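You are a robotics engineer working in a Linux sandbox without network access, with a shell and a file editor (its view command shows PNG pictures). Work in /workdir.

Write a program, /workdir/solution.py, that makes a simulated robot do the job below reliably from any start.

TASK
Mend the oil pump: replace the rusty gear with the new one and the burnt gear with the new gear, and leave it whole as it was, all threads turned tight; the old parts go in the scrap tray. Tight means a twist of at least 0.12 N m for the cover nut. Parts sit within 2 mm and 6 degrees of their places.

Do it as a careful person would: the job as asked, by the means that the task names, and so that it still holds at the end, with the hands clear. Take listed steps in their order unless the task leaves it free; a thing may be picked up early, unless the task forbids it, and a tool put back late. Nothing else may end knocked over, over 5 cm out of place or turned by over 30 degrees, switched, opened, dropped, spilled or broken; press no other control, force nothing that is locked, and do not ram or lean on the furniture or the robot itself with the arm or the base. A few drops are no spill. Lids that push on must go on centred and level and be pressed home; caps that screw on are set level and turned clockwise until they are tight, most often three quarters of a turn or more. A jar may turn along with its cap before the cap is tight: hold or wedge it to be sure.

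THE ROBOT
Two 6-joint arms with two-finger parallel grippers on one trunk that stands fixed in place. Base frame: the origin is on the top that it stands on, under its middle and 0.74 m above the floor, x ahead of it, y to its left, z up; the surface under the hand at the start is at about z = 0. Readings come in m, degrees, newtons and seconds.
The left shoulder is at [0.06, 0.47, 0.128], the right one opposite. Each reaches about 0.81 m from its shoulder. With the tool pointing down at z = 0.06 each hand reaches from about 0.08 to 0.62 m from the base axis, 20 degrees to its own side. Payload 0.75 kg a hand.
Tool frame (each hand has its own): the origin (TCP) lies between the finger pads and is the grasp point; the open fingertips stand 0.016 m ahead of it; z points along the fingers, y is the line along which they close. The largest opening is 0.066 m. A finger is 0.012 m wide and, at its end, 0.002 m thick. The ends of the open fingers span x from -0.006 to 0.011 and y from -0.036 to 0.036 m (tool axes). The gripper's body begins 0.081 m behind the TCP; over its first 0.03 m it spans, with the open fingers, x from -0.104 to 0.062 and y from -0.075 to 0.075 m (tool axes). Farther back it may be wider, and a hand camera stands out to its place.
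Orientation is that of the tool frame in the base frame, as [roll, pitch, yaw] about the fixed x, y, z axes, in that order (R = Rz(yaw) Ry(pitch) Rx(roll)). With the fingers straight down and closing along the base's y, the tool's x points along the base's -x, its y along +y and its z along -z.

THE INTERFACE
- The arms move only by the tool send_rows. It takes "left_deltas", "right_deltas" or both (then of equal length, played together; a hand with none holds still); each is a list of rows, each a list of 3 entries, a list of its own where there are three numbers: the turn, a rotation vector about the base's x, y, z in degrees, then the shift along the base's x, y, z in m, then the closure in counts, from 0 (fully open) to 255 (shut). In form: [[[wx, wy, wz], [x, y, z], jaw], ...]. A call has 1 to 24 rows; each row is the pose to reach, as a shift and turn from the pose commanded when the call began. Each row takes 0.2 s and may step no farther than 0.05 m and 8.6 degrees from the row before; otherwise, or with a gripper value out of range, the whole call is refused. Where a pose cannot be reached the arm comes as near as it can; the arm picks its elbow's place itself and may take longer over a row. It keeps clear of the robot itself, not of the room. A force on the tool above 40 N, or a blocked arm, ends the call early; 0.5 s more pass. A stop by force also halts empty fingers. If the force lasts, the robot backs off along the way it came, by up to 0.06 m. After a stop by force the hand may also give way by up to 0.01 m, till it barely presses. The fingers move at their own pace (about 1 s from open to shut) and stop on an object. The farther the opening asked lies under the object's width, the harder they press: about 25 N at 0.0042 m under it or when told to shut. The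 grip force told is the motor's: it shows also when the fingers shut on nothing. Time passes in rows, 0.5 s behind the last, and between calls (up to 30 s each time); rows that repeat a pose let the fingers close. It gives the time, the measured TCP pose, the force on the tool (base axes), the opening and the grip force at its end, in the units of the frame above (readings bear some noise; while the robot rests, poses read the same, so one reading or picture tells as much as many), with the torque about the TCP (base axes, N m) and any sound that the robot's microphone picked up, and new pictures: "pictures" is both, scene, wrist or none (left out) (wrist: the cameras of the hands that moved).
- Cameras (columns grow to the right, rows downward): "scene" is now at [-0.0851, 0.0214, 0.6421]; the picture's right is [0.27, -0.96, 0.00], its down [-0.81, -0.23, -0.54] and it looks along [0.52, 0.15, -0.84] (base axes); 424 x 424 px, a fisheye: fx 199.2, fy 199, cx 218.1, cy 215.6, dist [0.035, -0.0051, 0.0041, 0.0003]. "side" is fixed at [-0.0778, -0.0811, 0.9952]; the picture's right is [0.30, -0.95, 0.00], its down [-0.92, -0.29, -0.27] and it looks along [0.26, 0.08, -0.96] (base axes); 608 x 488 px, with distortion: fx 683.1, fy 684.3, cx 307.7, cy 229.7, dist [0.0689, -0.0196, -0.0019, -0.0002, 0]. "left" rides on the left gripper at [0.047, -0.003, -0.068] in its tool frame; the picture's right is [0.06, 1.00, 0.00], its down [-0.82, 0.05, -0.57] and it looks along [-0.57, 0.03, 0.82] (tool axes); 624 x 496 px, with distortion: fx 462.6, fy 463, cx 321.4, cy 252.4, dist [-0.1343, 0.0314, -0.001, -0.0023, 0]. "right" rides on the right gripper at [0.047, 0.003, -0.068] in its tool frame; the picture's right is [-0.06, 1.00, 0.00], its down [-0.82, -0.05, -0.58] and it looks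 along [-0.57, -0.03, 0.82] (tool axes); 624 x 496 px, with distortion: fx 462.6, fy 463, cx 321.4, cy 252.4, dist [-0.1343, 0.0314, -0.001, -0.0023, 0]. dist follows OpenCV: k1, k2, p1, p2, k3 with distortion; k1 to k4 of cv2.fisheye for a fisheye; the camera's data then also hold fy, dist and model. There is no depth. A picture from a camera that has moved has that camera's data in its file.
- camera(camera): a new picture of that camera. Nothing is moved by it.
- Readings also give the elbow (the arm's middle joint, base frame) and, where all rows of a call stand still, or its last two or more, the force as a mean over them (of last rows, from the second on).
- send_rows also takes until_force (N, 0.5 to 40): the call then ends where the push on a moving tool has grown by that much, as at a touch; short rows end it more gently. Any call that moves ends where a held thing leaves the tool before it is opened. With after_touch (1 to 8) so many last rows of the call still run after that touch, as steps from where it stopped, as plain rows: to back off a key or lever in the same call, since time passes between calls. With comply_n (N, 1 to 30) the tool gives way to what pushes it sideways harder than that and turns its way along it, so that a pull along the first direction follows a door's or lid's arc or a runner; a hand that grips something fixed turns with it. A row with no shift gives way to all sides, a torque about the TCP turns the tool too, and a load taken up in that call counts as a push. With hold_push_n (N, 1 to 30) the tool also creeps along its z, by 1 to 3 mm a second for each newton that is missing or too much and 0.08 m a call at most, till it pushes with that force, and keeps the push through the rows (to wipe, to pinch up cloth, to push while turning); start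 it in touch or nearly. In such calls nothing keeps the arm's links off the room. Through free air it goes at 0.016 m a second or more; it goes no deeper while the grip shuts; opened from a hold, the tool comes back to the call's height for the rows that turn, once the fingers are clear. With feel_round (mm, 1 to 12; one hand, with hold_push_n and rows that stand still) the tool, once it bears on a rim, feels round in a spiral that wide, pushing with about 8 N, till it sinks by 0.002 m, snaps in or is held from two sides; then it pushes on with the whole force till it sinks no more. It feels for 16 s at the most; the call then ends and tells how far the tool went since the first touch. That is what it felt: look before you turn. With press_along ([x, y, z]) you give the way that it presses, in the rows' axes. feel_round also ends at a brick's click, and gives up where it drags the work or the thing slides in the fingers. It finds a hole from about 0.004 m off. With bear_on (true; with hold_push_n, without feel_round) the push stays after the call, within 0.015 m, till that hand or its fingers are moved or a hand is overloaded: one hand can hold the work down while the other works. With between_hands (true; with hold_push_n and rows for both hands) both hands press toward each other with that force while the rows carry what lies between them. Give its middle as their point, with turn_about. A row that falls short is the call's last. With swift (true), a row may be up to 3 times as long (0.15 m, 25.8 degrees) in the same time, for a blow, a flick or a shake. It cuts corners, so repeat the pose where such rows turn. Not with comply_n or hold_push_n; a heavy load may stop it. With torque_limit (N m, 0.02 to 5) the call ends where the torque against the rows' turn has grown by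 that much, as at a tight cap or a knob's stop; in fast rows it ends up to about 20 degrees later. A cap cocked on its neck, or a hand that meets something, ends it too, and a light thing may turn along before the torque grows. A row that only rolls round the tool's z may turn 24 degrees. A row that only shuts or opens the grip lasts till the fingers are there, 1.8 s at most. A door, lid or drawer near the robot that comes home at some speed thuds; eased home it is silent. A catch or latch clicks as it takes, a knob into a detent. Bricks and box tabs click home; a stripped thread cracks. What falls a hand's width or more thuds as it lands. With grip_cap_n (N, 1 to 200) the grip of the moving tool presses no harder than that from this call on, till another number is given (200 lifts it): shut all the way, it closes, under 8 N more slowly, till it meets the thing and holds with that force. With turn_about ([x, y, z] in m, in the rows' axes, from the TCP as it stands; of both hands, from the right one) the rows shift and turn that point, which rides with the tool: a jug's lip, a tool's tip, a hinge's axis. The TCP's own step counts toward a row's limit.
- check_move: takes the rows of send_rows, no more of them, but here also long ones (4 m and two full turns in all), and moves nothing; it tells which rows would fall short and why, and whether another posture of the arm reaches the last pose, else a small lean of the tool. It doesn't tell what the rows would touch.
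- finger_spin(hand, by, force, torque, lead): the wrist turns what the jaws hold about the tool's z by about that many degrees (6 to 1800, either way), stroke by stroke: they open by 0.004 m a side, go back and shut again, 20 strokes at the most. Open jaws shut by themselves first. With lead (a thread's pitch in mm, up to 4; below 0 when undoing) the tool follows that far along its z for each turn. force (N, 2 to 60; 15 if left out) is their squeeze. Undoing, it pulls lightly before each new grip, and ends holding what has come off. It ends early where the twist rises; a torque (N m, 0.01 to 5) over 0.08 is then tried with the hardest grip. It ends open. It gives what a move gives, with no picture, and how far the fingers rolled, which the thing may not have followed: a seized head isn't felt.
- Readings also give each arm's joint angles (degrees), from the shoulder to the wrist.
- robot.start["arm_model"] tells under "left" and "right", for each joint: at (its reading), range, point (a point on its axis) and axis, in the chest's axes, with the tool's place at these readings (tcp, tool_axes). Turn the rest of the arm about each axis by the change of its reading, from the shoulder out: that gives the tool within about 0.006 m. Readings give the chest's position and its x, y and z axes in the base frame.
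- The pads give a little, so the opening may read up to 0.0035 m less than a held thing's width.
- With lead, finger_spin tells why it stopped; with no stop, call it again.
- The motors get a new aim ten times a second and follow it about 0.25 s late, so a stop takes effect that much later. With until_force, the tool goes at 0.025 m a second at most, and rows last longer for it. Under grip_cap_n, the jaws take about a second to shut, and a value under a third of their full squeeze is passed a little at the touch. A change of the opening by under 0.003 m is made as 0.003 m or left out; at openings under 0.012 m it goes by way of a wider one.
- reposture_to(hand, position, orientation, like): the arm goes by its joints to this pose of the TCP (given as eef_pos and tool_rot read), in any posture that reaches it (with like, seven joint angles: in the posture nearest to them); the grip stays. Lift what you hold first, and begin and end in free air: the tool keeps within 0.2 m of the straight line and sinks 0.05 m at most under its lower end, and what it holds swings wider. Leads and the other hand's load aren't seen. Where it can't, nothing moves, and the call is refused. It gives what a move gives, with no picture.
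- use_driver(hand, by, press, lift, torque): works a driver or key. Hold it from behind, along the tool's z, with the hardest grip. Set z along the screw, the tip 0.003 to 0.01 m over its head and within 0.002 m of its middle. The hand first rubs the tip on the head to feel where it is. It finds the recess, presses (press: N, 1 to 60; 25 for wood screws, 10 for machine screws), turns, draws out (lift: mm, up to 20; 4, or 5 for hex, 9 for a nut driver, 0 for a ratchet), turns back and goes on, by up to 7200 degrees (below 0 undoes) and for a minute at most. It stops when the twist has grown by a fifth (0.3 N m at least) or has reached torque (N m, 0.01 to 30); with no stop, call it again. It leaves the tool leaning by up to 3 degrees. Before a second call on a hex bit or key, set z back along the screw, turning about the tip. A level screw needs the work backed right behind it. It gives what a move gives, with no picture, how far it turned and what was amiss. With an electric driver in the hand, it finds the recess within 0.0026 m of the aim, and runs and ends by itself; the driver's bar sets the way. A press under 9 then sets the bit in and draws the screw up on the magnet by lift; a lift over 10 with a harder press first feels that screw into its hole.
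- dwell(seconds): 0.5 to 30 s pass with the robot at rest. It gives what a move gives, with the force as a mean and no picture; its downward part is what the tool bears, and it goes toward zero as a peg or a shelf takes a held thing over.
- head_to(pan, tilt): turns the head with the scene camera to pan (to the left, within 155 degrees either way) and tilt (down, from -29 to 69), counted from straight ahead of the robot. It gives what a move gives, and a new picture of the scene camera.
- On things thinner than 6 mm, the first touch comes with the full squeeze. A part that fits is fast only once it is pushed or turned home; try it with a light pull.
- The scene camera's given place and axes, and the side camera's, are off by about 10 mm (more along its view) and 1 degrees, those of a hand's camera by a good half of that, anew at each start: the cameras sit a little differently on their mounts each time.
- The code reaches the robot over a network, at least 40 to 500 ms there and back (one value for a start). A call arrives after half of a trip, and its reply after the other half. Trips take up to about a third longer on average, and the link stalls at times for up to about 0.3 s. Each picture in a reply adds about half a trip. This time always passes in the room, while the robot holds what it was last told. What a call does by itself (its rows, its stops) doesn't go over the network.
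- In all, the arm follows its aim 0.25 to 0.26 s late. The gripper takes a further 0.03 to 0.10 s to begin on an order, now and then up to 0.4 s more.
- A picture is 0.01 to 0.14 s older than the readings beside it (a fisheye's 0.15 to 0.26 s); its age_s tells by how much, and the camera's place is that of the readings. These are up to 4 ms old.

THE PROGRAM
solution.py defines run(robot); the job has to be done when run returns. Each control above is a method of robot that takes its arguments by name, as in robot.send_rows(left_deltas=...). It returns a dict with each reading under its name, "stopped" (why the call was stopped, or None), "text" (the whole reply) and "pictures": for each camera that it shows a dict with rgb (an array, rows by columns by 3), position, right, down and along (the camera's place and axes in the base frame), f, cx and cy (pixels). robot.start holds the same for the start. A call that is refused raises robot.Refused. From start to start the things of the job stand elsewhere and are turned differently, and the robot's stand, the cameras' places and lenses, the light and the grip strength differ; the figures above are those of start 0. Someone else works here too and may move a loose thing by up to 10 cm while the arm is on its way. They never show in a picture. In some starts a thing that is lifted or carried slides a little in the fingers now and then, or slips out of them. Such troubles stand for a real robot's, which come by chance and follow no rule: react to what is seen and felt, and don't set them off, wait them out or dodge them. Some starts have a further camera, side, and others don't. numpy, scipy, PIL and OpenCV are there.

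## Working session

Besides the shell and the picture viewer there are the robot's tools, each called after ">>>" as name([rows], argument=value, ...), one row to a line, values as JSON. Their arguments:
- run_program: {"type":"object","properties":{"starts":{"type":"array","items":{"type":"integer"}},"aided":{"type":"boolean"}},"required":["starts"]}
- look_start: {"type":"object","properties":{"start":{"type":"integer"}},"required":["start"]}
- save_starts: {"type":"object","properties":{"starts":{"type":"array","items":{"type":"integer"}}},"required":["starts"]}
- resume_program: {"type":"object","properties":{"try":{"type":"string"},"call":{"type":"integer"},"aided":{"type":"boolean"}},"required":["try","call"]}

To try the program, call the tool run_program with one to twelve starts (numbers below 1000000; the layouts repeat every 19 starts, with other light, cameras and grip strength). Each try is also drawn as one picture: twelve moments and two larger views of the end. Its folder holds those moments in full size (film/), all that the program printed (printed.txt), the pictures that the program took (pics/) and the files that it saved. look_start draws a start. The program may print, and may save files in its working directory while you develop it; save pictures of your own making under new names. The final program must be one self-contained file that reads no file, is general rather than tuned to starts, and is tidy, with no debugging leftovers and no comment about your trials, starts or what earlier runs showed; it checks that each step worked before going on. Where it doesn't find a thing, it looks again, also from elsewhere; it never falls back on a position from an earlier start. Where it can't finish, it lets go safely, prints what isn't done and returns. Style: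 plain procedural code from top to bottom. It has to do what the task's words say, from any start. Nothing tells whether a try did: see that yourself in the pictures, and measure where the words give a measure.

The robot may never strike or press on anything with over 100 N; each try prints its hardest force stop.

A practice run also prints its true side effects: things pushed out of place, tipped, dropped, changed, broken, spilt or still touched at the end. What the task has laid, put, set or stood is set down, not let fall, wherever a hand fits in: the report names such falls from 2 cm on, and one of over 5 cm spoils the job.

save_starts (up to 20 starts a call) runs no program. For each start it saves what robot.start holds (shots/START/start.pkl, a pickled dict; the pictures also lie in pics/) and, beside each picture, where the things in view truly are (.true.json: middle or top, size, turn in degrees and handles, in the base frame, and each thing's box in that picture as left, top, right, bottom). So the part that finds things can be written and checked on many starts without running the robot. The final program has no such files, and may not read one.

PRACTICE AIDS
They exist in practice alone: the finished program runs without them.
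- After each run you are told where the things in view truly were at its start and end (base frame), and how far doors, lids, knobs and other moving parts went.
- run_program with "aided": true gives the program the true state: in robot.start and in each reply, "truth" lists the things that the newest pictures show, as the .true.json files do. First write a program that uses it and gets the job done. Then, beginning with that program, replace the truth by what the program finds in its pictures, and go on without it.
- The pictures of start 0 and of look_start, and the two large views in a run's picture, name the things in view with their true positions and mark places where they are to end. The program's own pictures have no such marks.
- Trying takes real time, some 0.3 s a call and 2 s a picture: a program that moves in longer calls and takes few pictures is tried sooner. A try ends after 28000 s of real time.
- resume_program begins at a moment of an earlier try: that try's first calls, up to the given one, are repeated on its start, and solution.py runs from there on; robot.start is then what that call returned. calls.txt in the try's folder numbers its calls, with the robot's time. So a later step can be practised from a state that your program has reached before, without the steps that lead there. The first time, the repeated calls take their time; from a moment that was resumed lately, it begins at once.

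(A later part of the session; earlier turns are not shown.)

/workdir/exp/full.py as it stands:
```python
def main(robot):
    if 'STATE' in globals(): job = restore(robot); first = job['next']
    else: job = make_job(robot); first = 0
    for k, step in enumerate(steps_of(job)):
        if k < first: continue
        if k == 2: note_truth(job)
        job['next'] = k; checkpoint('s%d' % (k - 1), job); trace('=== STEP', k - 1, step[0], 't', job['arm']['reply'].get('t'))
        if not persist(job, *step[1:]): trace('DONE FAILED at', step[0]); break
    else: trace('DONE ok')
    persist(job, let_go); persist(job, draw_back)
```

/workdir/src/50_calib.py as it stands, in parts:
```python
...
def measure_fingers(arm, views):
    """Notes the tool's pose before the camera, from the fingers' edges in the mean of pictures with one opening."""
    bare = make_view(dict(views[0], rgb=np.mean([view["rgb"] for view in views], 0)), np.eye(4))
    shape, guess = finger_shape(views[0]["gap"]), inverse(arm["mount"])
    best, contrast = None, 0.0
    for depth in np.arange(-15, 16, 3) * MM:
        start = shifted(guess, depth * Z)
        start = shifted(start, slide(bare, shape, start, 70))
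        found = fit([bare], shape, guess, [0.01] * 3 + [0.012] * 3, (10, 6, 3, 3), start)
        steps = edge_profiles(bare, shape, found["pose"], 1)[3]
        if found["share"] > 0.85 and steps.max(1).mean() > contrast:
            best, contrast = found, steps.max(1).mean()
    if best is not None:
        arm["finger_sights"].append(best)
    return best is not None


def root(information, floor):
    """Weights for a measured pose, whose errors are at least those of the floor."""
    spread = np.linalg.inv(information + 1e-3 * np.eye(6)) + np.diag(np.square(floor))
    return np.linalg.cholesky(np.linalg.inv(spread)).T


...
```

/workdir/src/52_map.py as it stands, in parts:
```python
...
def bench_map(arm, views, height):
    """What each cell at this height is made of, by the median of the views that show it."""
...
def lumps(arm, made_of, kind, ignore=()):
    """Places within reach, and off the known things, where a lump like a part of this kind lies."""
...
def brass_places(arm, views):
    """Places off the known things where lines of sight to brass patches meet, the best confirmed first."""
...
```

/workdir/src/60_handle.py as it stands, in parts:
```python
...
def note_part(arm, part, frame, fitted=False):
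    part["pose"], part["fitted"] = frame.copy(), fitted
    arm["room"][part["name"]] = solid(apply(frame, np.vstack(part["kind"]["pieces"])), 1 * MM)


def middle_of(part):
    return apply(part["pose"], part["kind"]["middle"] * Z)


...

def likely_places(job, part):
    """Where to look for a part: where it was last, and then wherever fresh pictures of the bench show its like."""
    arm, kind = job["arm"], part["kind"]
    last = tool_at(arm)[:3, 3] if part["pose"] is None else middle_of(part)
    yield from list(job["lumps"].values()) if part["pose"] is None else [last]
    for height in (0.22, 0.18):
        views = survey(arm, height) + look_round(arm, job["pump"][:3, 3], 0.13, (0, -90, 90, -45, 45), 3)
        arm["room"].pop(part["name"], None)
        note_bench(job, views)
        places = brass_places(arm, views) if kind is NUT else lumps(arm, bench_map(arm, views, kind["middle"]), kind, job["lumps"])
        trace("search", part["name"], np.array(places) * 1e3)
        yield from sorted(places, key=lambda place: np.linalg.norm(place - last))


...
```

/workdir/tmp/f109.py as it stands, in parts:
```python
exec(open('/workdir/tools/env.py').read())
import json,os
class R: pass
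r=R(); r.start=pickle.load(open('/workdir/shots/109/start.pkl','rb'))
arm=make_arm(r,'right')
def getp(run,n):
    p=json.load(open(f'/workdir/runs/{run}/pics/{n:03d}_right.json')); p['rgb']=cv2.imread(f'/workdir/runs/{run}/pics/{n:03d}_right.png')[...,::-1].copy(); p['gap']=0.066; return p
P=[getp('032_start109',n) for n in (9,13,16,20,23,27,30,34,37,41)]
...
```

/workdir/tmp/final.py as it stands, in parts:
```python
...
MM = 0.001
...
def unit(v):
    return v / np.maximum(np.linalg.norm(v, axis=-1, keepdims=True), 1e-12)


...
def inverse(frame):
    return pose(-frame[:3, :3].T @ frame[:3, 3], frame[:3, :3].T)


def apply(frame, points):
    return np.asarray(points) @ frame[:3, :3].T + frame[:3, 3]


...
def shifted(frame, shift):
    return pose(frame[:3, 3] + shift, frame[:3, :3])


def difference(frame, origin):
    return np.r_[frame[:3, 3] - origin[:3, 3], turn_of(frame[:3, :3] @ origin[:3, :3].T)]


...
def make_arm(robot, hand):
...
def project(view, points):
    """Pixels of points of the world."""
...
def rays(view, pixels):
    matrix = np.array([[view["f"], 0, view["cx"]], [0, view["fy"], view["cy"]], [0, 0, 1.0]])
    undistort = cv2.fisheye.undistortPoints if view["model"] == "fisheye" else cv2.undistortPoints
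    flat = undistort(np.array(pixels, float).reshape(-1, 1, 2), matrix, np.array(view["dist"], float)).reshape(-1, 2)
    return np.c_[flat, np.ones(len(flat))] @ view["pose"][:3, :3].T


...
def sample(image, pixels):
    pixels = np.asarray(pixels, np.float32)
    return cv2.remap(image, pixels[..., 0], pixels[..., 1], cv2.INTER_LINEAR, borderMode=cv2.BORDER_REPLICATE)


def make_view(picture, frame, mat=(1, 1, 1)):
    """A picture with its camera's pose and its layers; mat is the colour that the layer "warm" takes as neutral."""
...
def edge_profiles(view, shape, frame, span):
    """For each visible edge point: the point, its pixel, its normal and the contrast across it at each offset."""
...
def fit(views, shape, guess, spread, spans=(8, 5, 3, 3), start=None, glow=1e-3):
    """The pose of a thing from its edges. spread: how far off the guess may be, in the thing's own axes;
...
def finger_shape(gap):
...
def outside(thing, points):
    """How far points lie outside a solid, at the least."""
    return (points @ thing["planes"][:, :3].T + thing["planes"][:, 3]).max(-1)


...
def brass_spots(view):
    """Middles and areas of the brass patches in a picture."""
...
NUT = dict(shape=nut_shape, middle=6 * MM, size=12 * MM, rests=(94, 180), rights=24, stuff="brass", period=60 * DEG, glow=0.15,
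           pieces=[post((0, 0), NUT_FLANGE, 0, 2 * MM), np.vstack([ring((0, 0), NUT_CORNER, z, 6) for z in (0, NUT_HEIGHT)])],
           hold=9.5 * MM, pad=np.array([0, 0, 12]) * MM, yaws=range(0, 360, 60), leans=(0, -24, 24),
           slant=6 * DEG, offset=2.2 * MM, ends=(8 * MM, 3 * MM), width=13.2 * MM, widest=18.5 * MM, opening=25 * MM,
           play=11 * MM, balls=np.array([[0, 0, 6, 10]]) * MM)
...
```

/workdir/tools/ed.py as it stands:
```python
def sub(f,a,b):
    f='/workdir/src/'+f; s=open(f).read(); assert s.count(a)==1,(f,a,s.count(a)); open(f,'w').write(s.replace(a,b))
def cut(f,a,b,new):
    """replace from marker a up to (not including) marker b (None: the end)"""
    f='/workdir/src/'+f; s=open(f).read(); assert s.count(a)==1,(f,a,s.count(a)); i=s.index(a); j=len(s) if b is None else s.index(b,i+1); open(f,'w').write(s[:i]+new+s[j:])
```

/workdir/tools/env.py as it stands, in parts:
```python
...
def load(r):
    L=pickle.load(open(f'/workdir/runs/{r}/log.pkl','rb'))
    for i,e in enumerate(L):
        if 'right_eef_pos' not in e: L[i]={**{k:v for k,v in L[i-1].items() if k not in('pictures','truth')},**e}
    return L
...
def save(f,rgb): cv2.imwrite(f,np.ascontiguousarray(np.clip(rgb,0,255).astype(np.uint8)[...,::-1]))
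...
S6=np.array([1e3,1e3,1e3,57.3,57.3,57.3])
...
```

>>> save_starts(starts=[2040,2041,2042,2043,2044,2045,2046,2047,2048,2049,2050,2051,2052,2053,2054,2055,2056,2057,2058,2059])

```text
shots/2040: start.pkl, pics/000_scene.true.json, pics/000_right.true.json, pics/000_left.true.json, pics/000_side.true.json
shots/2041: start.pkl, pics/000_scene.true.json, pics/000_right.true.json, pics/000_left.true.json, pics/000_side.true.json
shots/2042: start.pkl, pics/000_scene.true.json, pics/000_right.true.json, pics/000_left.true.json, pics/000_side.true.json
shots/2043: start.pkl, pics/000_scene.true.json, pics/000_right.true.json, pics/000_left.true.json, pics/000_side.true.json
shots/2044: start.pkl, pics/000_scene.true.json, pics/000_right.true.json, pics/000_left.true.json, pics/000_side.true.json
shots/2045: start.pkl, pics/000_scene.true.json, pics/000_right.true.json, pics/000_left.true.json, pics/000_side.true.json
shots/2046: start.pkl, pics/000_scene.true.json, pics/000_right.true.json, pics/000_left.true.json, pics/000_side.true.json
shots/2047: start.pkl, pics/000_scene.true.json, pics/000_right.true.json, pics/000_left.true.json, pics/000_side.true.json
shots/2048: start.pkl, pics/000_scene.true.json, pics/000_right.true.json, pics/000_left.true.json, pics/000_side.true.json
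shots/2049: start.pkl, pics/000_scene.true.json, pics/000_right.true.json, pics/000_left.true.json, pics/000_side.true.json
shots/2050: start.pkl, pics/000_scene.true.json, pics/000_right.true.json, pics/000_left.true.json, pics/000_side.true.json
shots/2051: start.pkl, pics/000_scene.true.json, pics/000_right.true.json, pics/000_left.true.json, pics/000_side.true.json
shots/2052: start.pkl, pics/000_scene.true.json, pics/000_right.true.json, pics/000_left.true.json, pics/000_side.true.json
shots/2053: start.pkl, pics/000_scene.true.json, pics/000_right.true.json, pics/000_left.true.json, pics/000_side.true.json
shots/2054: start.pkl, pics/000_scene.true.json, pics/000_right.true.json, pics/000_left.true.json, pics/000_side.true.json
shots/2055: start.pkl, pics/000_scene.true.json, pics/000_right.true.json, pics/000_left.true.json, pics/000_side.true.json
shots/2056: start.pkl, pics/000_scene.true.json, pics/000_right.true.json, pics/000_left.true.json, pics/000_side.true.json
shots/2057: start.pkl, pics/000_scene.true.json, pics/000_right.true.json, pics/000_left.true.json, pics/000_side.true.json
shots/2058: start.pkl, pics/000_scene.true.json, pics/000_right.true.json, pics/000_left.true.json, pics/000_side.true.json
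shots/2059: start.pkl, pics/000_scene.true.json, pics/000_right.true.json, pics/000_left.true.json, pics/000_side.true.json
```

```bash
cd /workdir && cat tools/ed.py; grep -n "def measure_fingers" -A 20 src/50_calib.py; cat > tmp/fing.py <<'EOF'
exec(open('/workdir/tools/env.py').read())
import json,os,time
class R: pass
def spot_fingers(bare, shape, guess):
    points, pixels, normals, _ = edge_profiles(bare, shape, guess, 1)
    points, normals = apply(guess, points[::2]), normals[::2]
    best = (-1.0, None)
    for depth in np.arange(-42, 43, 2):
        shifts = np.mgrid[-24:25:1.5, -24:25:1.5, depth:depth + 1].reshape(3, -1).T * MM
        pixels = project(bare, points + shifts[:, None])
        inner, outer = (sample(bare["layers"]["grey"], pixels + step * normals) for step in (-7, 7))
        scores = np.clip((outer - inner) / (inner + outer + 10), -0.3, 0.3).mean(1)
        best = max(best, (scores.max(), shifts[scores.argmax()]), key=lambda entry: entry[0])
    return best
out=[]
for n in sorted(int(x) for x in os.listdir('/workdir/shots')):
  for hand in ('right','left'):
    r=R(); r.start=pickle.load(open(f'/workdir/shots/{n}/start.pkl','rb'))
    arm=make_arm(r,hand)
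    bare=make_view(r.start['pictures'][hand],np.eye(4))
    shape, guess = finger_shape(arm['gap']), inverse(arm["mount"])
    t=time.time(); sc,sh=spot_fingers(bare,shape,guess)
    found = fit([bare], shape, guess, [0.02] * 3 + [0.012] * 3, (10, 6, 3, 3), shifted(guess,sh))
    d=difference(found['pose'],guess)*S6
    out.append((n,hand=='right',sc,found['share'],found['count'],*d))
    if found['share']<0.9 or np.abs(d[:3]).max()>13: print(n,hand,'%.2f %.2f %d'%(sc,found['share'],found['count']),d,'%.1fs'%(time.time()-t))
out=np.array(out); np.save('/workdir/tmp/fing.npy',out); print(len(out),'std',out[:,5:].std(0),'mean',out[:,5:].mean(0),'minscore',out[:,2].min())
EOF
python tmp/fing.py
```

```text
def sub(f,a,b):
    f='/workdir/src/'+f; s=open(f).read(); assert s.count(a)==1,(f,a,s.count(a)); open(f,'w').write(s.replace(a,b))
def cut(f,a,b,new):
    """replace from marker a up to (not including) marker b (None: the end)"""
    f='/workdir/src/'+f; s=open(f).read(); assert s.count(a)==1,(f,a,s.count(a)); i=s.index(a); j=len(s) if b is None else s.index(b,i+1); open(f,'w').write(s[:i]+new+s[j:])
37:def measure_fingers(arm, views):
38-    """Notes the tool's pose before the camera, from the fingers' edges in the mean of pictures with one opening."""
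39-    bare = make_view(dict(views[0], rgb=np.mean([view["rgb"] for view in views], 0)), np.eye(4))
40-    shape, guess = finger_shape(views[0]["gap"]), inverse(arm["mount"])
41-    best, contrast = None, 0.0
42-    for depth in np.arange(-15, 16, 3) * MM:
43-        start = shifted(guess, depth * Z)
44-        start = shifted(start, slide(bare, shape, start, 70))
45-        found = fit([bare], shape, guess, [0.01] * 3 + [0.012] * 3, (10, 6, 3, 3), start)
46-        steps = edge_profiles(bare, shape, found["pose"], 1)[3]
47-        if found["share"] > 0.85 and steps.max(1).mean() > contrast:
48-            best, contrast = found, steps.max(1).mean()
49-    if best is not None:
50-        arm["finger_sights"].append(best)
51-    return best is not None
52-
53-
54-def root(information, floor):
55-    """Weights for a measured pose, whose errors are at least those of the floor."""
56-    spread = np.linalg.inv(information + 1e-3 * np.eye(6)) + np.diag(np.square(floor))
57-    return np.linalg.cholesky(np.linalg.inv(spread)).T
4 right 0.29 0.99 113 [ 1.22  0.98 13.07  0.11 -0.21 -0.02] 0.1s
6 right 0.27 0.89 101 [ 5.67  2.18  6.21  0.24  0.33 -0.3 ] 0.1s
15 right 0.29 1.00 104 [ -7.35   1.78 -14.36  -0.05  -0.26  -0.24] 0.1s
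22 right 0.29 0.69 66 [ -0.33  -5.87 -18.78   0.27  -0.09   0.32] 0.1s
24 right 0.29 0.99 113 [ 7.   -0.36 14.25  0.43  0.34 -0.03] 0.1s
24 left 0.29 0.99 113 [-0.39  4.58 13.06  0.04 -0.69 -0.43] 0.1s
30 left 0.27 1.00 114 [-3.03 -1.88 17.47 -0.24 -0.57 -0.1 ] 0.1s
31 left 0.27 0.99 102 [ -3.64   1.45 -13.36   0.15   0.04  -0.16] 0.1s
37 left 0.30 0.99 113 [ 3.87 -9.9  15.85  0.26 -0.15 -0.2 ] 0.1s
109 right 0.24 0.96 74 [  1.83  -6.2  -26.7    0.77  -0.1    0.62] 0.1s
2014 left 0.30 0.98 112 [ 0.    0.99 16.53  1.01 -0.21 -0.13] 0.1s
2039 right 0.29 0.98 112 [-1.77 -4.43 13.87  0.92  0.22 -0.34] 0.1s
2048 left 0.29 1.00 114 [ 4.68 -5.78 15.31  0.17 -0.75  0.1 ] 0.1s
2051 right 0.29 1.00 114 [ 5.19 -7.22 18.38  0.53  0.37 -0.41] 0.1s
2051 left 0.26 0.97 87 [ -5.41   2.5  -16.64   0.34  -0.59   0.65] 0.1s
2059 left 0.29 0.99 102 [  6.04  -2.12 -13.42  -0.17  -0.78   0.3 ] 0.1s
198 std [3.7  3.64 7.26 0.34 0.46 0.36] mean [ 0.04 -0.62  0.65  0.21 -0.02  0.  ] minscore 0.2378014475107193
```

```bash
cd /workdir && ls runs/032_start114/pics | grep right.png | sed 's/_right.png//' | sort -n | tail -20 | tr '\n' ' '; awk '{printf "%s:%s:%s ", $1,$2,substr($4,1,1)} NR%14==0{print ""}' runs/032_start114/calls.txt | tail -9; python - <<'EOF'
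import glob,os,cv2,numpy as np
fs=sorted((int(os.path.basename(f).split('_')[0]),f) for f in glob.glob('/workdir/runs/032_start114/pics/*_right.png'))[-14:]
ims=[]
for n,f in fs:
    im=cv2.imread(f)[40:330,170:460].copy(); cv2.putText(im,str(n),(4,16),0,0.55,(0,255,255),2); ims.append(im)
ims.append(cv2.resize(cv2.imread('/workdir/shots/22/pics/000_right.png'),(290,290)))
cv2.imwrite('/workdir/tmp/a.png',np.vstack([np.hstack(ims[i:i+5]) for i in range(0,15,5)]))
EOF
```

```text
819 822 825 828 833 848 853 889 979 982 986 1000 1004 1028 1090 1093 1097 1114 1118 1131 1023:1528.9:c 1024:1531.5:s 1025:1533.6:s 1026:1534.5:s 1027:1534.9:c 1028:1537.8:s 1029:1538.8:s 1030:1541.2:s 1031:1541.5:c 1032:1545.1:s 1033:1546.0:s 1034:1547.1:s 1035:1548.0:s 1036:1548.9:s 
1037:1549.9:s 1038:1550.8:s 1039:1551.7:s 1040:1552.7:s 1041:1553.8:s 1042:1554.7:s 1043:1555.7:s 1044:1556.6:s 1045:1557.5:s 1046:1558.4:s 1047:1559.4:s 1048:1561.1:s 1049:1562.0:s 1050:1563.0:s 
1051:1563.7:c 1052:1565.0:s 1053:1567.3:s 1054:1568.3:s 1055:1569.4:s 1056:1570.3:s 1057:1571.3:s 1058:1572.2:s 1059:1573.1:s 1060:1574.0:s 1061:1575.0:s 1062:1575.9:s 1063:1576.9:s 1064:1577.8:s 
1065:1578.9:s 1066:1580.1:s 1067:1581.0:s 1068:1583.1:s 1069:1584.2:s 1070:1585.4:s 1071:1587.1:s 1072:1589.8:s 1073:1590.8:s 1074:1593.3:s 1075:1596.0:s 1076:1597.0:s 1077:1597.9:s 1078:1598.9:s 
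1079:1599.8:s 1080:1600.7:s 1081:1601.7:s 1082:1604.2:s 1083:1607.0:s 1084:1607.9:s 1085:1610.4:s 1086:1613.1:s 1087:1615.7:s 1088:1618.4:s 1089:1621.1:s 1090:1623.9:s 1091:1624.8:s 1092:1625.7:s 
1093:1626.7:s 1094:1629.2:s 1095:1632.0:s 1096:1634.5:s 1097:1637.2:s 1098:1639.8:s 1099:1642.5:s 1100:1645.2:s 1101:1648.1:s 1102:1650.6:s 1103:1653.3:s 1104:1656.1:s 1105:1658.8:s 1106:1661.5:s 
1107:1664.3:s 1108:1667.0:s 1109:1669.8:s 1110:1672.3:s 1111:1675.0:s 1112:1676.0:s 1113:1676.9:s 1114:1677.8:s 1115:1678.9:s 1116:1679.9:s 1117:1680.8:s 1118:1683.5:s 1119:1686.3:s 1120:1687.3:s 
1121:1688.3:s 1122:1689.2:s 1123:1690.2:s 1124:1691.1:s 1125:1692.0:s 1126:1694.6:s 1127:1697.3:s 1128:1699.9:s 1129:1700.8:s 1130:1701.8:s 1131:1702.7:s 1132:1703.6:s 1133:1704.5:s 1134:1705.5:s 
1135:1708.2:s 1136:1709.7:s 1137:1710.7:s 1138:1711.6:s 1139:1712.6:s 1140:1713.5:s 1141:1714.4:s 1142:1715.5:s 1143:1717.6:s 1144:1718.8:s 1145:1719.0:c 1146:1723.0:s 
```

View /workdir/tmp/a.png

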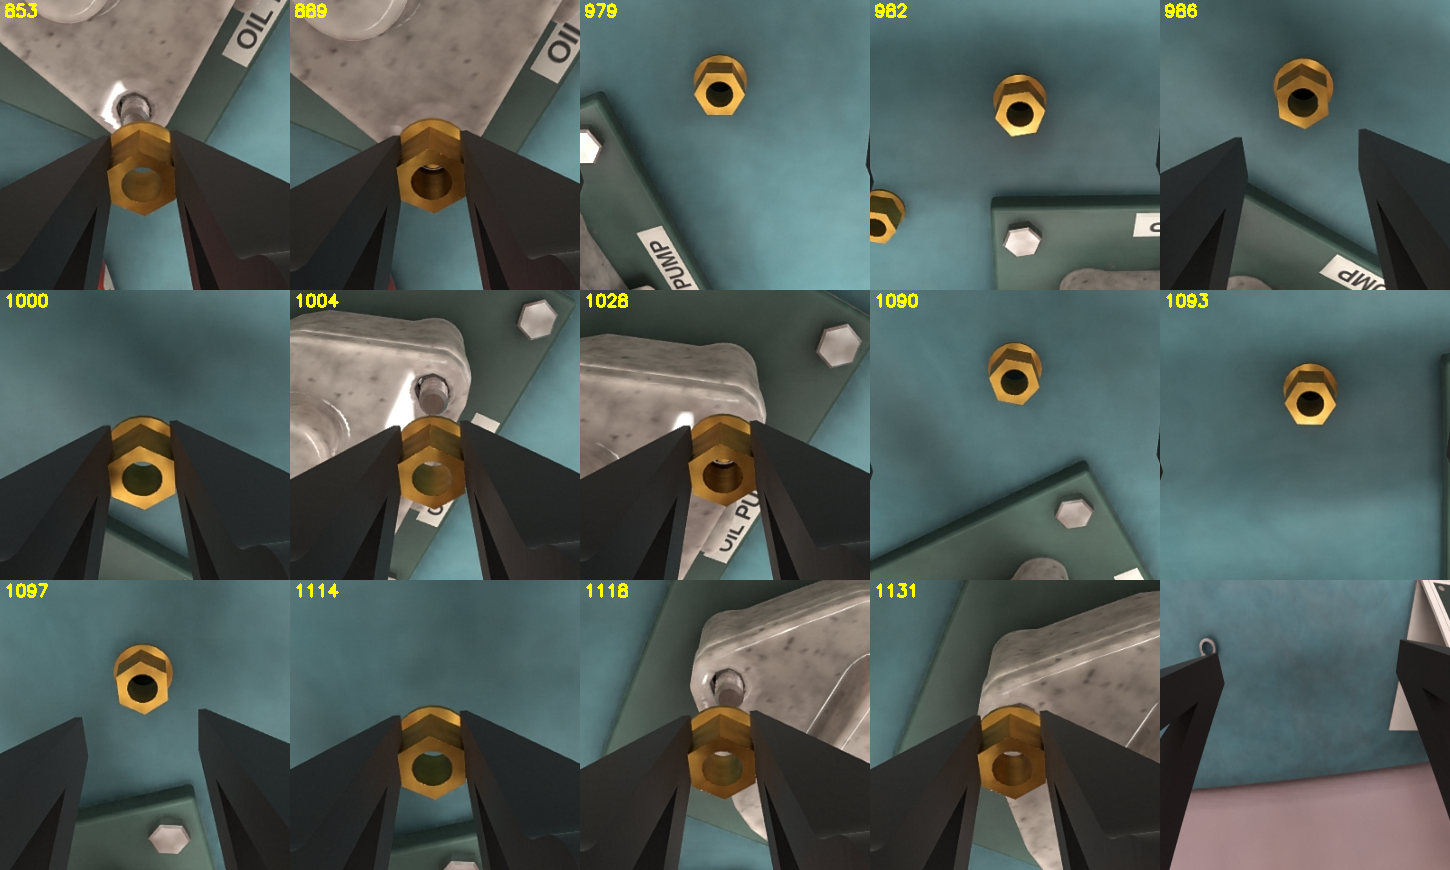

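```bash
cd /workdir && cat > solution.py <<'EOF'
def run(robot):
    r = robot.start
    print("at resume", r["right_moment"], r["right_finger_gap"], r["right_tool_rot"])
    for k in range(3):
        r = robot.send_rows(right_deltas=[[[0, 0, -2.5], [0, 0, 0], 255]] * 2)
        print(k, r["right_moment"], r["right_finger_gap"], r["right_tool_rot"])
EOF
```

```text
(no output)
```

>>> resume_program(try="032_start114", call=1142)

```text
start 114: the program ran to its end; ended at 1719 s after 3 calls; force stops 0; side effects: op nut2 is still touched; picture: runs/037_start114/film.png
truly, at the start (base frame, m): new gear middle [0.151, -0.031, 0.026], turned 170.0 degrees; new gear middle [0.433, -0.229, 0.02], turned 92.0 degrees; pump cover middle [0.286, -0.02, 0.061], turned -90.0 degrees; cover nut middle [0.25, 0.027, 0.063], turned -90.0 degrees; cover nut middle [0.25, -0.067, 0.063], turned -90.0 degrees; cover nut middle [0.322, -0.02, 0.063], turned -90.0 degrees; scrap tray top [0.248, 0.192, 0.004], turned -53.0 degrees; gear rack middle [0.344, -0.24, 0.01], turned -90.0 degrees; scrap tray middle [0.248, 0.192, 0.014], turned -53.0 degrees; leaflet middle [0.513, 0.06, 0.133], turned -95.0 degrees; spanner middle [0.55, -0.42, 0.004], turned -30.0 degrees
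truly, at the end (base frame, m): new gear middle [0.28, -0.038, 0.042], turned 149.0 degrees; new gear middle [0.28, -0.001, 0.042], turned 125.0 degrees; pump cover middle [0.287, -0.02, 0.061], turned -90.0 degrees; cover nut middle [0.25, 0.027, 0.063], turned -31.0 degrees; cover nut middle [0.25, -0.067, 0.063], turned 89.0 degrees; cover nut middle [0.322, -0.02, 0.063], turned -3.0 degrees; rusty gear middle [0.221, 0.222, 0.027], turned -154.0 degrees; burnt gear middle [0.27, 0.174, 0.027], turned -72.0 degrees; scrap tray top [0.248, 0.192, 0.004], turned -53.0 degrees; leaflet middle [0.513, 0.06, 0.133], turned -95.0 degrees; gear rack middle [0.344, -0.24, 0.01], turned -90.0 degrees; scrap tray middle [0.248, 0.192, 0.014], turned -53.0 degrees
at resume [0.16, -0.09, 0.31] 0.0132 [-179.1, 0.2, -92.8]
0 [-0.2, -0.06, 0.31] 0.0132 [-178.8, 0.1, -95.1]
1 [-0.15, 0.09, 0.36] 0.0135 [-178.9, 0.1, -97.4]
2 [-0.13, 0.22, 0.31] 0.0138 [-178.8, 0.1, -100.4]
```

```bash
cd /workdir && cat > tmp/e1.py <<'EOF'
exec(open('/workdir/tools/ed.py').read())
cut('50_calib.py','def measure_fingers(arm, views):','def root(','''def measure_fingers(arm, views):
    """Notes the tool's pose before the camera, from the fingers' edges in the mean of pictures with one opening."""
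    bare = make_view(dict(views[0], rgb=np.mean([view["rgb"] for view in views], 0)), np.eye(4))
    shape, guess = finger_shape(views[0]["gap"]), inverse(arm["mount"])
    points, _, normals, _ = edge_profiles(bare, shape, guess, 1)
    best = (-1.0, None)
    for depth in range(-42, 43, 2):
        shifts = np.mgrid[-24:25:1.5, -24:25:1.5, depth:depth + 1].reshape(3, -1).T * MM
        pixels = project(bare, apply(guess, points) + shifts[:, None])
        inner, outer = (sample(bare["layers"]["grey"], pixels + step * normals) for step in (-5, 5))
        scores = np.clip((outer - inner) / (inner + outer + 10), -0.4, 0.4).mean(1)
        best = max(best, (scores.max(), shifts[scores.argmax()]), key=lambda entry: entry[0])
    found = fit([bare], shape, guess, [0.02] * 3 + [0.012] * 3, (12, 10, 6, 3, 3), shifted(guess, best[1]))
    trace("fingers", best[0], found["share"], found["count"], difference(found["pose"], guess) * 1e3)
    if found["share"] > 0.85:
        arm["finger_sights"].append(found)
    return found["share"] > 0.85


''')
EOF
python tmp/e1.py; grep -n "def brass_places" -A 17 src/52_map.py; grep -n "def locate" -A 22 src/60_handle.py
cat > tmp/fing2.py <<'EOF'
exec(open('/workdir/tools/env.py').read())
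import json,os,time
def trace(*a):
    global last; last=a
class R: pass
bad=0
for n in sorted(int(x) for x in os.listdir('/workdir/shots')):
  for hand in ('right','left'):
    r=R(); r.start=pickle.load(open(f'/workdir/shots/{n}/start.pkl','rb'))
    arm=make_arm(r,hand); t=time.time()
    ok=measure_fingers(arm,[dict(r.start['pictures'][hand],gap=arm['gap'])])
    if last[2]<0.95 or n in (22,109) and hand=='right': print(n,hand,ok,last[1:],time.time()-t)
EOF
python tmp/fing2.py
```

```text
120:def brass_places(arm, views):
121-    """Places off the known things where lines of sight to brass patches meet, the best confirmed first."""
122-    lines = [(view["pose"][:3, 3], unit(rays(view, spot[:2])[0])) for view in views for spot in brass_spots(view)]
123-    eyes, ways = np.reshape([(eye, way) for eye, way in lines if way[2] < -0.3], (-1, 2, 3)).transpose(1, 0, 2)
124-    points = np.vstack([eyes + ways * (height - eyes[:, 2:]) / ways[:, 2:] for height in np.arange(6, 76, 2) * MM])
125-    apart = np.linalg.norm(np.cross(points[:, None] - eyes, ways), axis=2)
126-    votes = np.exp(-(apart / (4 * MM)) ** 2).sum(1) + 0.7 * (points[:, 2] < 7 * MM)
127-    for name, thing in arm["room"].items():
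128-        if name == "leaflet" or name.startswith("nut"):
129-            votes[outside(thing, points) < 5 * MM] = 0
130-    places = []
131-    while votes.max(initial=0) > 1.5:
132-        places.append(points[votes.argmax()])
133-        votes[(apart[:, apart[votes.argmax()] < 6 * MM] < 6 * MM).any(1)] = 0
134-    return [place for place in places if np.linalg.norm(place - SHOULDER) < 0.66]
135-
136-
89:def locate(job, part):
90-    """Finds a part that is not known to be fitted, and notes its pose."""
91-    arm, kind = job["arm"], part["kind"]
92-    if part["pose"] is not None and raised(kind, middle_of(part)) and seen_at_seat(arm, part):
93-        return
94-    for place in likely_places(job, part):
95-        frame = inspect(arm, kind, place)
96-        if frame is None:
97-            continue
98-        note_part(arm, part, frame)
99-        for name, lump in list(job["lumps"].items()):
100-            if np.hypot(*(lump - middle_of(part))[:2]) < kind["size"] + 10 * MM:
101-                del job["lumps"][name], arm["room"][name]
102-        audit(job, part, "located")
103-        return
104-    raise Stuck(f"the {part['name']} is not to be found")
105-
106-
107-def grip_pose(frame, height, pad, yaw, lean):
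108-    """The tool's pose with a point of its pads on a part's axis at this height."""
109-    tool = hand_pose(apply(frame, height * Z), yaw, lean)
110-    return shifted(tool, -tool[:3, :3] @ pad)
111-
1 right True (np.float32(0.35040042), 0.9473684210526315, 108, array([-1.97,  2.58, -0.93, -7.74,  1.49,  2.89])) 0.2740058898925781
6 right True (np.float32(0.32822892), 0.8938053097345132, 101, array([ 5.67,  2.18,  6.21,  4.21,  5.85, -5.19])) 0.31374025344848633
10 left True (np.float32(0.34867966), 0.9473684210526315, 108, array([ 0.41, -3.95,  2.54, -5.3 , -3.27,  6.48])) 0.2476058006286621
11 left True (np.float32(0.36006498), 0.9026548672566371, 102, array([-1.25, -0.14, -4.08, -3.39, -3.84, 10.23])) 0.25844478607177734
16 left True (np.float32(0.34782603), 0.9380530973451328, 106, array([ 1.64, -3.72, -0.69, -0.16, -2.12,  2.12])) 0.28788018226623535
22 right True (np.float32(0.30112), 0.98, 98, array([ -0.5 ,  -7.55, -17.21,   3.95,   2.26,   3.23])) 0.28751254081726074
27 right True (np.float32(0.31616405), 0.9363636363636364, 103, array([-1.12,  5.08, -7.73,  8.67,  7.65, -2.24])) 0.24889278411865234
109 right True (np.float32(0.26701137), 0.961038961038961, 74, array([  1.83,  -6.21, -26.7 ,  13.43,  -1.76,  10.72])) 0.2825186252593994
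2006 left True (np.float32(0.35609162), 0.9345794392523364, 100, array([  5.29,  -0.73,  -7.69,  10.42, -16.74,   2.48])) 0.2721271514892578
2007 left True (np.float32(0.34054628), 0.9210526315789473, 105, array([ -1.  ,  -4.62,   2.98,   3.47, -16.68,   5.43])) 0.28602051734924316
2024 right True (np.float32(0.34856498), 0.9469026548672567, 107, array([-0.22, -2.05, -2.85,  0.65,  7.46, -2.49])) 0.27013087272644043
2025 right True (np.float32(0.33434132), 0.908256880733945, 99, array([-7.44, -3.41, -7.28,  5.09,  5.63, -7.8 ])) 0.26486802101135254
2025 left True (np.float32(0.29975188), 0.9473684210526315, 108, array([ -2.07,   0.84,   2.43,   3.82, -12.3 ,   2.52])) 0.2771785259246826
2026 right True (np.float32(0.3371793), 0.9298245614035088, 106, array([-3.56, -2.09, -4.62, -3.47, 10.81,  1.81])) 0.26154112815856934
2028 left True (np.float32(0.3547589), 0.9473684210526315, 108, array([-1.2 , -6.18, -1.18, -8.53,  2.29, -6.22])) 0.28301095962524414
2030 left True (np.float32(0.36131883), 0.9454545454545454, 104, array([ 5.9 , -3.14, -1.21, -6.91, -0.78, -1.52])) 0.2710869312286377
2036 left True (np.float32(0.2727308), 0.9333333333333333, 98, array([  4.  ,  -2.12, -12.43,   0.6 ,  -3.87,  -5.08])) 0.29807019233703613
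2047 left True (np.float32(0.36470348), 0.9385964912280702, 107, array([-2.66, -8.43,  2.62, -1.65, -4.83,  0.15])) 0.2986176013946533
2053 right True (np.float32(0.34209985), 0.9473684210526315, 108, array([ 0.15, -1.76, 10.47, -3.21,  7.25, -3.72])) 0.29953670501708984
```

```bash
cd /workdir && cat > tmp/e2.py <<'EOF'
exec(open('/workdir/tools/ed.py').read())
cut('52_map.py','def brass_places(arm, views):','    places = []\n    while votes','''def brass_places(arm, views, known):
    """Places where lines of sight to brass patches meet, the best confirmed first; lines to the known places don't count."""
    lines = [(view["pose"][:3, 3], unit(rays(view, spot[:2])[0])) for view in views for spot in brass_spots(view)]
    lines = [(eye, way) for eye, way in lines
             if way[2] < -0.3 and all(np.linalg.norm(np.cross(place - eye, way)) > 11 * MM for place in known)]
    eyes, ways = np.reshape(lines, (-1, 2, 3)).transpose(1, 0, 2)
    points = np.vstack([eyes + ways * (height - eyes[:, 2:]) / ways[:, 2:] for height in np.arange(6, 76, 2) * MM])
    apart = np.linalg.norm(np.cross(points[:, None] - eyes, ways), axis=2)
    votes = np.exp(-(apart / (4 * MM)) ** 2).sum(1) + 0.7 * (points[:, 2] < 7 * MM)
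    if "leaflet" in arm["room"]:
        votes[outside(arm["room"]["leaflet"], points) < 5 * MM] = 0
''')
sub('60_handle.py','def likely_places(job, part):','''def twins_of(job, part):
    """Where the other parts of a part's kind are noted."""
    return [middle_of(other) for other in (*job["nuts"], *job["new"])
            if other is not part and other["kind"] is part["kind"] and other["pose"] is not None]


def likely_places(job, part):''')
sub('60_handle.py','''        places = brass_places(arm, views) if kind is NUT else lumps(arm, bench_map(arm, views, kind["middle"]), kind, job["lumps"])
''','''        if kind is NUT:
            places = brass_places(arm, views, twins_of(job, part))
        else:
            places = lumps(arm, bench_map(arm, views, kind["middle"]), kind, job["lumps"])
''')
sub('60_handle.py','''        if frame is None:
            continue
        note_part(arm, part, frame)
''','''        if frame is None or any(np.linalg.norm(apply(frame, kind["middle"] * Z) - twin) < kind["size"] for twin in twins_of(job, part)):
            continue
        note_part(arm, part, frame)
''')
EOF
python tmp/e2.py; sed -n 60,112p src/60_handle.py; cat tools/build.py; cat tools/sum.sh
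```

```text
def twins_of(job, part):
    """Where the other parts of a part's kind are noted."""
    return [middle_of(other) for other in (*job["nuts"], *job["new"])
            if other is not part and other["kind"] is part["kind"] and other["pose"] is not None]


def likely_places(job, part):
    """Where to look for a part: where it was last, and then wherever fresh pictures of the bench show its like."""
    arm, kind = job["arm"], part["kind"]
    last = tool_at(arm)[:3, 3] if part["pose"] is None else middle_of(part)
    yield from list(job["lumps"].values()) if part["pose"] is None else [last]
    for height in (0.22, 0.18):
        views = survey(arm, height) + look_round(arm, job["pump"][:3, 3], 0.13, (0, -90, 90, -45, 45), 3)
        arm["room"].pop(part["name"], None)
        note_bench(job, views)
        if kind is NUT:
            places = brass_places(arm, views, twins_of(job, part))
        else:
            places = lumps(arm, bench_map(arm, views, kind["middle"]), kind, job["lumps"])
        trace("search", part["name"], np.array(places) * 1e3)
        yield from sorted(places, key=lambda place: np.linalg.norm(place - last))


def look_at_seat(arm, kind, seat):
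    return look_round(arm, apply(seat, kind["middle"] * Z), kind["size"], (-60, 60, 0, -30, 30, 120, -120))


def seen_at_seat(arm, part):
    """Whether pictures show a part in its seat or stuck above it; notes it there, and which of the two it is."""
    kind, seat = part["kind"], part["seat"]
    views = look_at_seat(arm, kind, seat)
    frame = seated_pose(views, kind, seat) if views else None
    if frame is not None:
        note_part(arm, part, frame, frame[2, 3] - seat[2, 3] < kind["play"])
    return frame is not None


def locate(job, part):
    """Finds a part that is not known to be fitted, and notes its pose."""
    arm, kind = job["arm"], part["kind"]
    if part["pose"] is not None and raised(kind, middle_of(part)) and seen_at_seat(arm, part):
        return
    for place in likely_places(job, part):
        frame = inspect(arm, kind, place)
        if frame is None or any(np.linalg.norm(apply(frame, kind["middle"] * Z) - twin) < kind["size"] for twin in twins_of(job, part)):
            continue
        note_part(arm, part, frame)
        for name, lump in list(job["lumps"].items()):
            if np.hypot(*(lump - middle_of(part))[:2]) < kind["size"] + 10 * MM:
                del job["lumps"][name], arm["room"][name]
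        audit(job, part, "located")
        return
# build.py exp/x.py [run checkpoint [call]]   -> solution.py (dev build)
import sys,glob,pickle,base64
s=''.join(open(f).read() for f in sorted(glob.glob('/workdir/src/[0-9]*.py')))
s=s.replace('\ndef run(robot):','\ndef run_final(robot):')
s+=open('/workdir/src/dev.py').read()+open('/workdir/exp/common.py').read()+open(sys.argv[1]).read()
if len(sys.argv)>2:
    c=pickle.load(open(f'/workdir/runs/{sys.argv[2]}/check.pkl','rb'))[sys.argv[3]]; call=c[0]
    if len(sys.argv)>4:
        argv=sys.argv; src=s; exec(open('/workdir/tools/env.py').read()); s=src
        call=int(argv[4]); arm=check(argv[2],argv[3])['arm']; aim=arm['aim']
        for e in load(argv[2]):
            if c[0]<e['call']<=call and e['tag']=='send_rows':
                r=e['args']['right_deltas'][-1]; take_reading(arm,e)
                aim=arm['q'] if e['stopped'] else solve(arm,nudged(chain(arm,aim)[0],np.r_[r[1],np.radians(r[0])]),arm['q']); asked=FULL_GAP*(1-r[2]/255)
        s+='\nAIM=%r\n'%((call,aim.tolist(),asked),)
    s+='\nSTATE=%r\n'%base64.b64encode(pickle.dumps(c)); print('resume call',call)
open('/workdir/solution.py','w').write(s); compile(s,'solution.py','exec')
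#!/bin/bash
# sum.sh RUNPREFIX : the notable lines of each run
for d in /workdir/runs/$1_*; do [ -f $d/trace.txt ] || continue; echo "== $(basename $d)"; python3 - $d <<'P'
import sys,re
o=[]
for l in open(sys.argv[1]+'/trace.txt'):
    m=re.match(r'\[\d+\|(\d+)\] (.*)',l.strip())
    if not m: continue
    i,t=m[1],m[2]; w=t.split()
    num=lambda k: float(w[k])
    if t.startswith(('TROUBLE','TEXT','search','lying','DONE FAILED')): o.append(i+' '+t[:70])
    elif t.startswith('CHECK'): o.append(i+' CHECK')
    elif t.startswith('tight after'): o.append('T%s+%d'%(w[2],num(3)))
    elif t.startswith('free after'): o.append('F'+w[2])
    elif t.startswith('inserted'): o.append('ins%.0f'%num(-1))
    elif t.startswith('into tray'): o.append('tray%.0f'%num(2)+('/e%.0f/l%.0f'%(num(3),num(4)) if len(w)>3 else ''))
    elif t.startswith('in tray') and num(-1)<600: o.append(i+' '+t)
    elif t.startswith('set down') and (abs(num(-1))>4 or abs(num(-5))>1): o.append(i+' '+t)
    elif t.startswith('on stud'): o.append('stud'+re.sub(r'(\.\d)\d',r'\1',t[8:]))
    elif t.startswith(('standing','seated')) and num(1)<.75: o.append(i+' '+t[:18])
    elif t.startswith('hold') and float(re.search(r' (\d\.\d+) \d+ \[',t)[1])<.7: o.append(i+' '+t[:26])
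    elif t.startswith('calibrated'): o.append('misfit'+w[-1])
print('; '.join(o)[:2500])
P
done
```

```bash
cd /workdir
python tools/build.py exp/full.py
```

```text
(no output)
```

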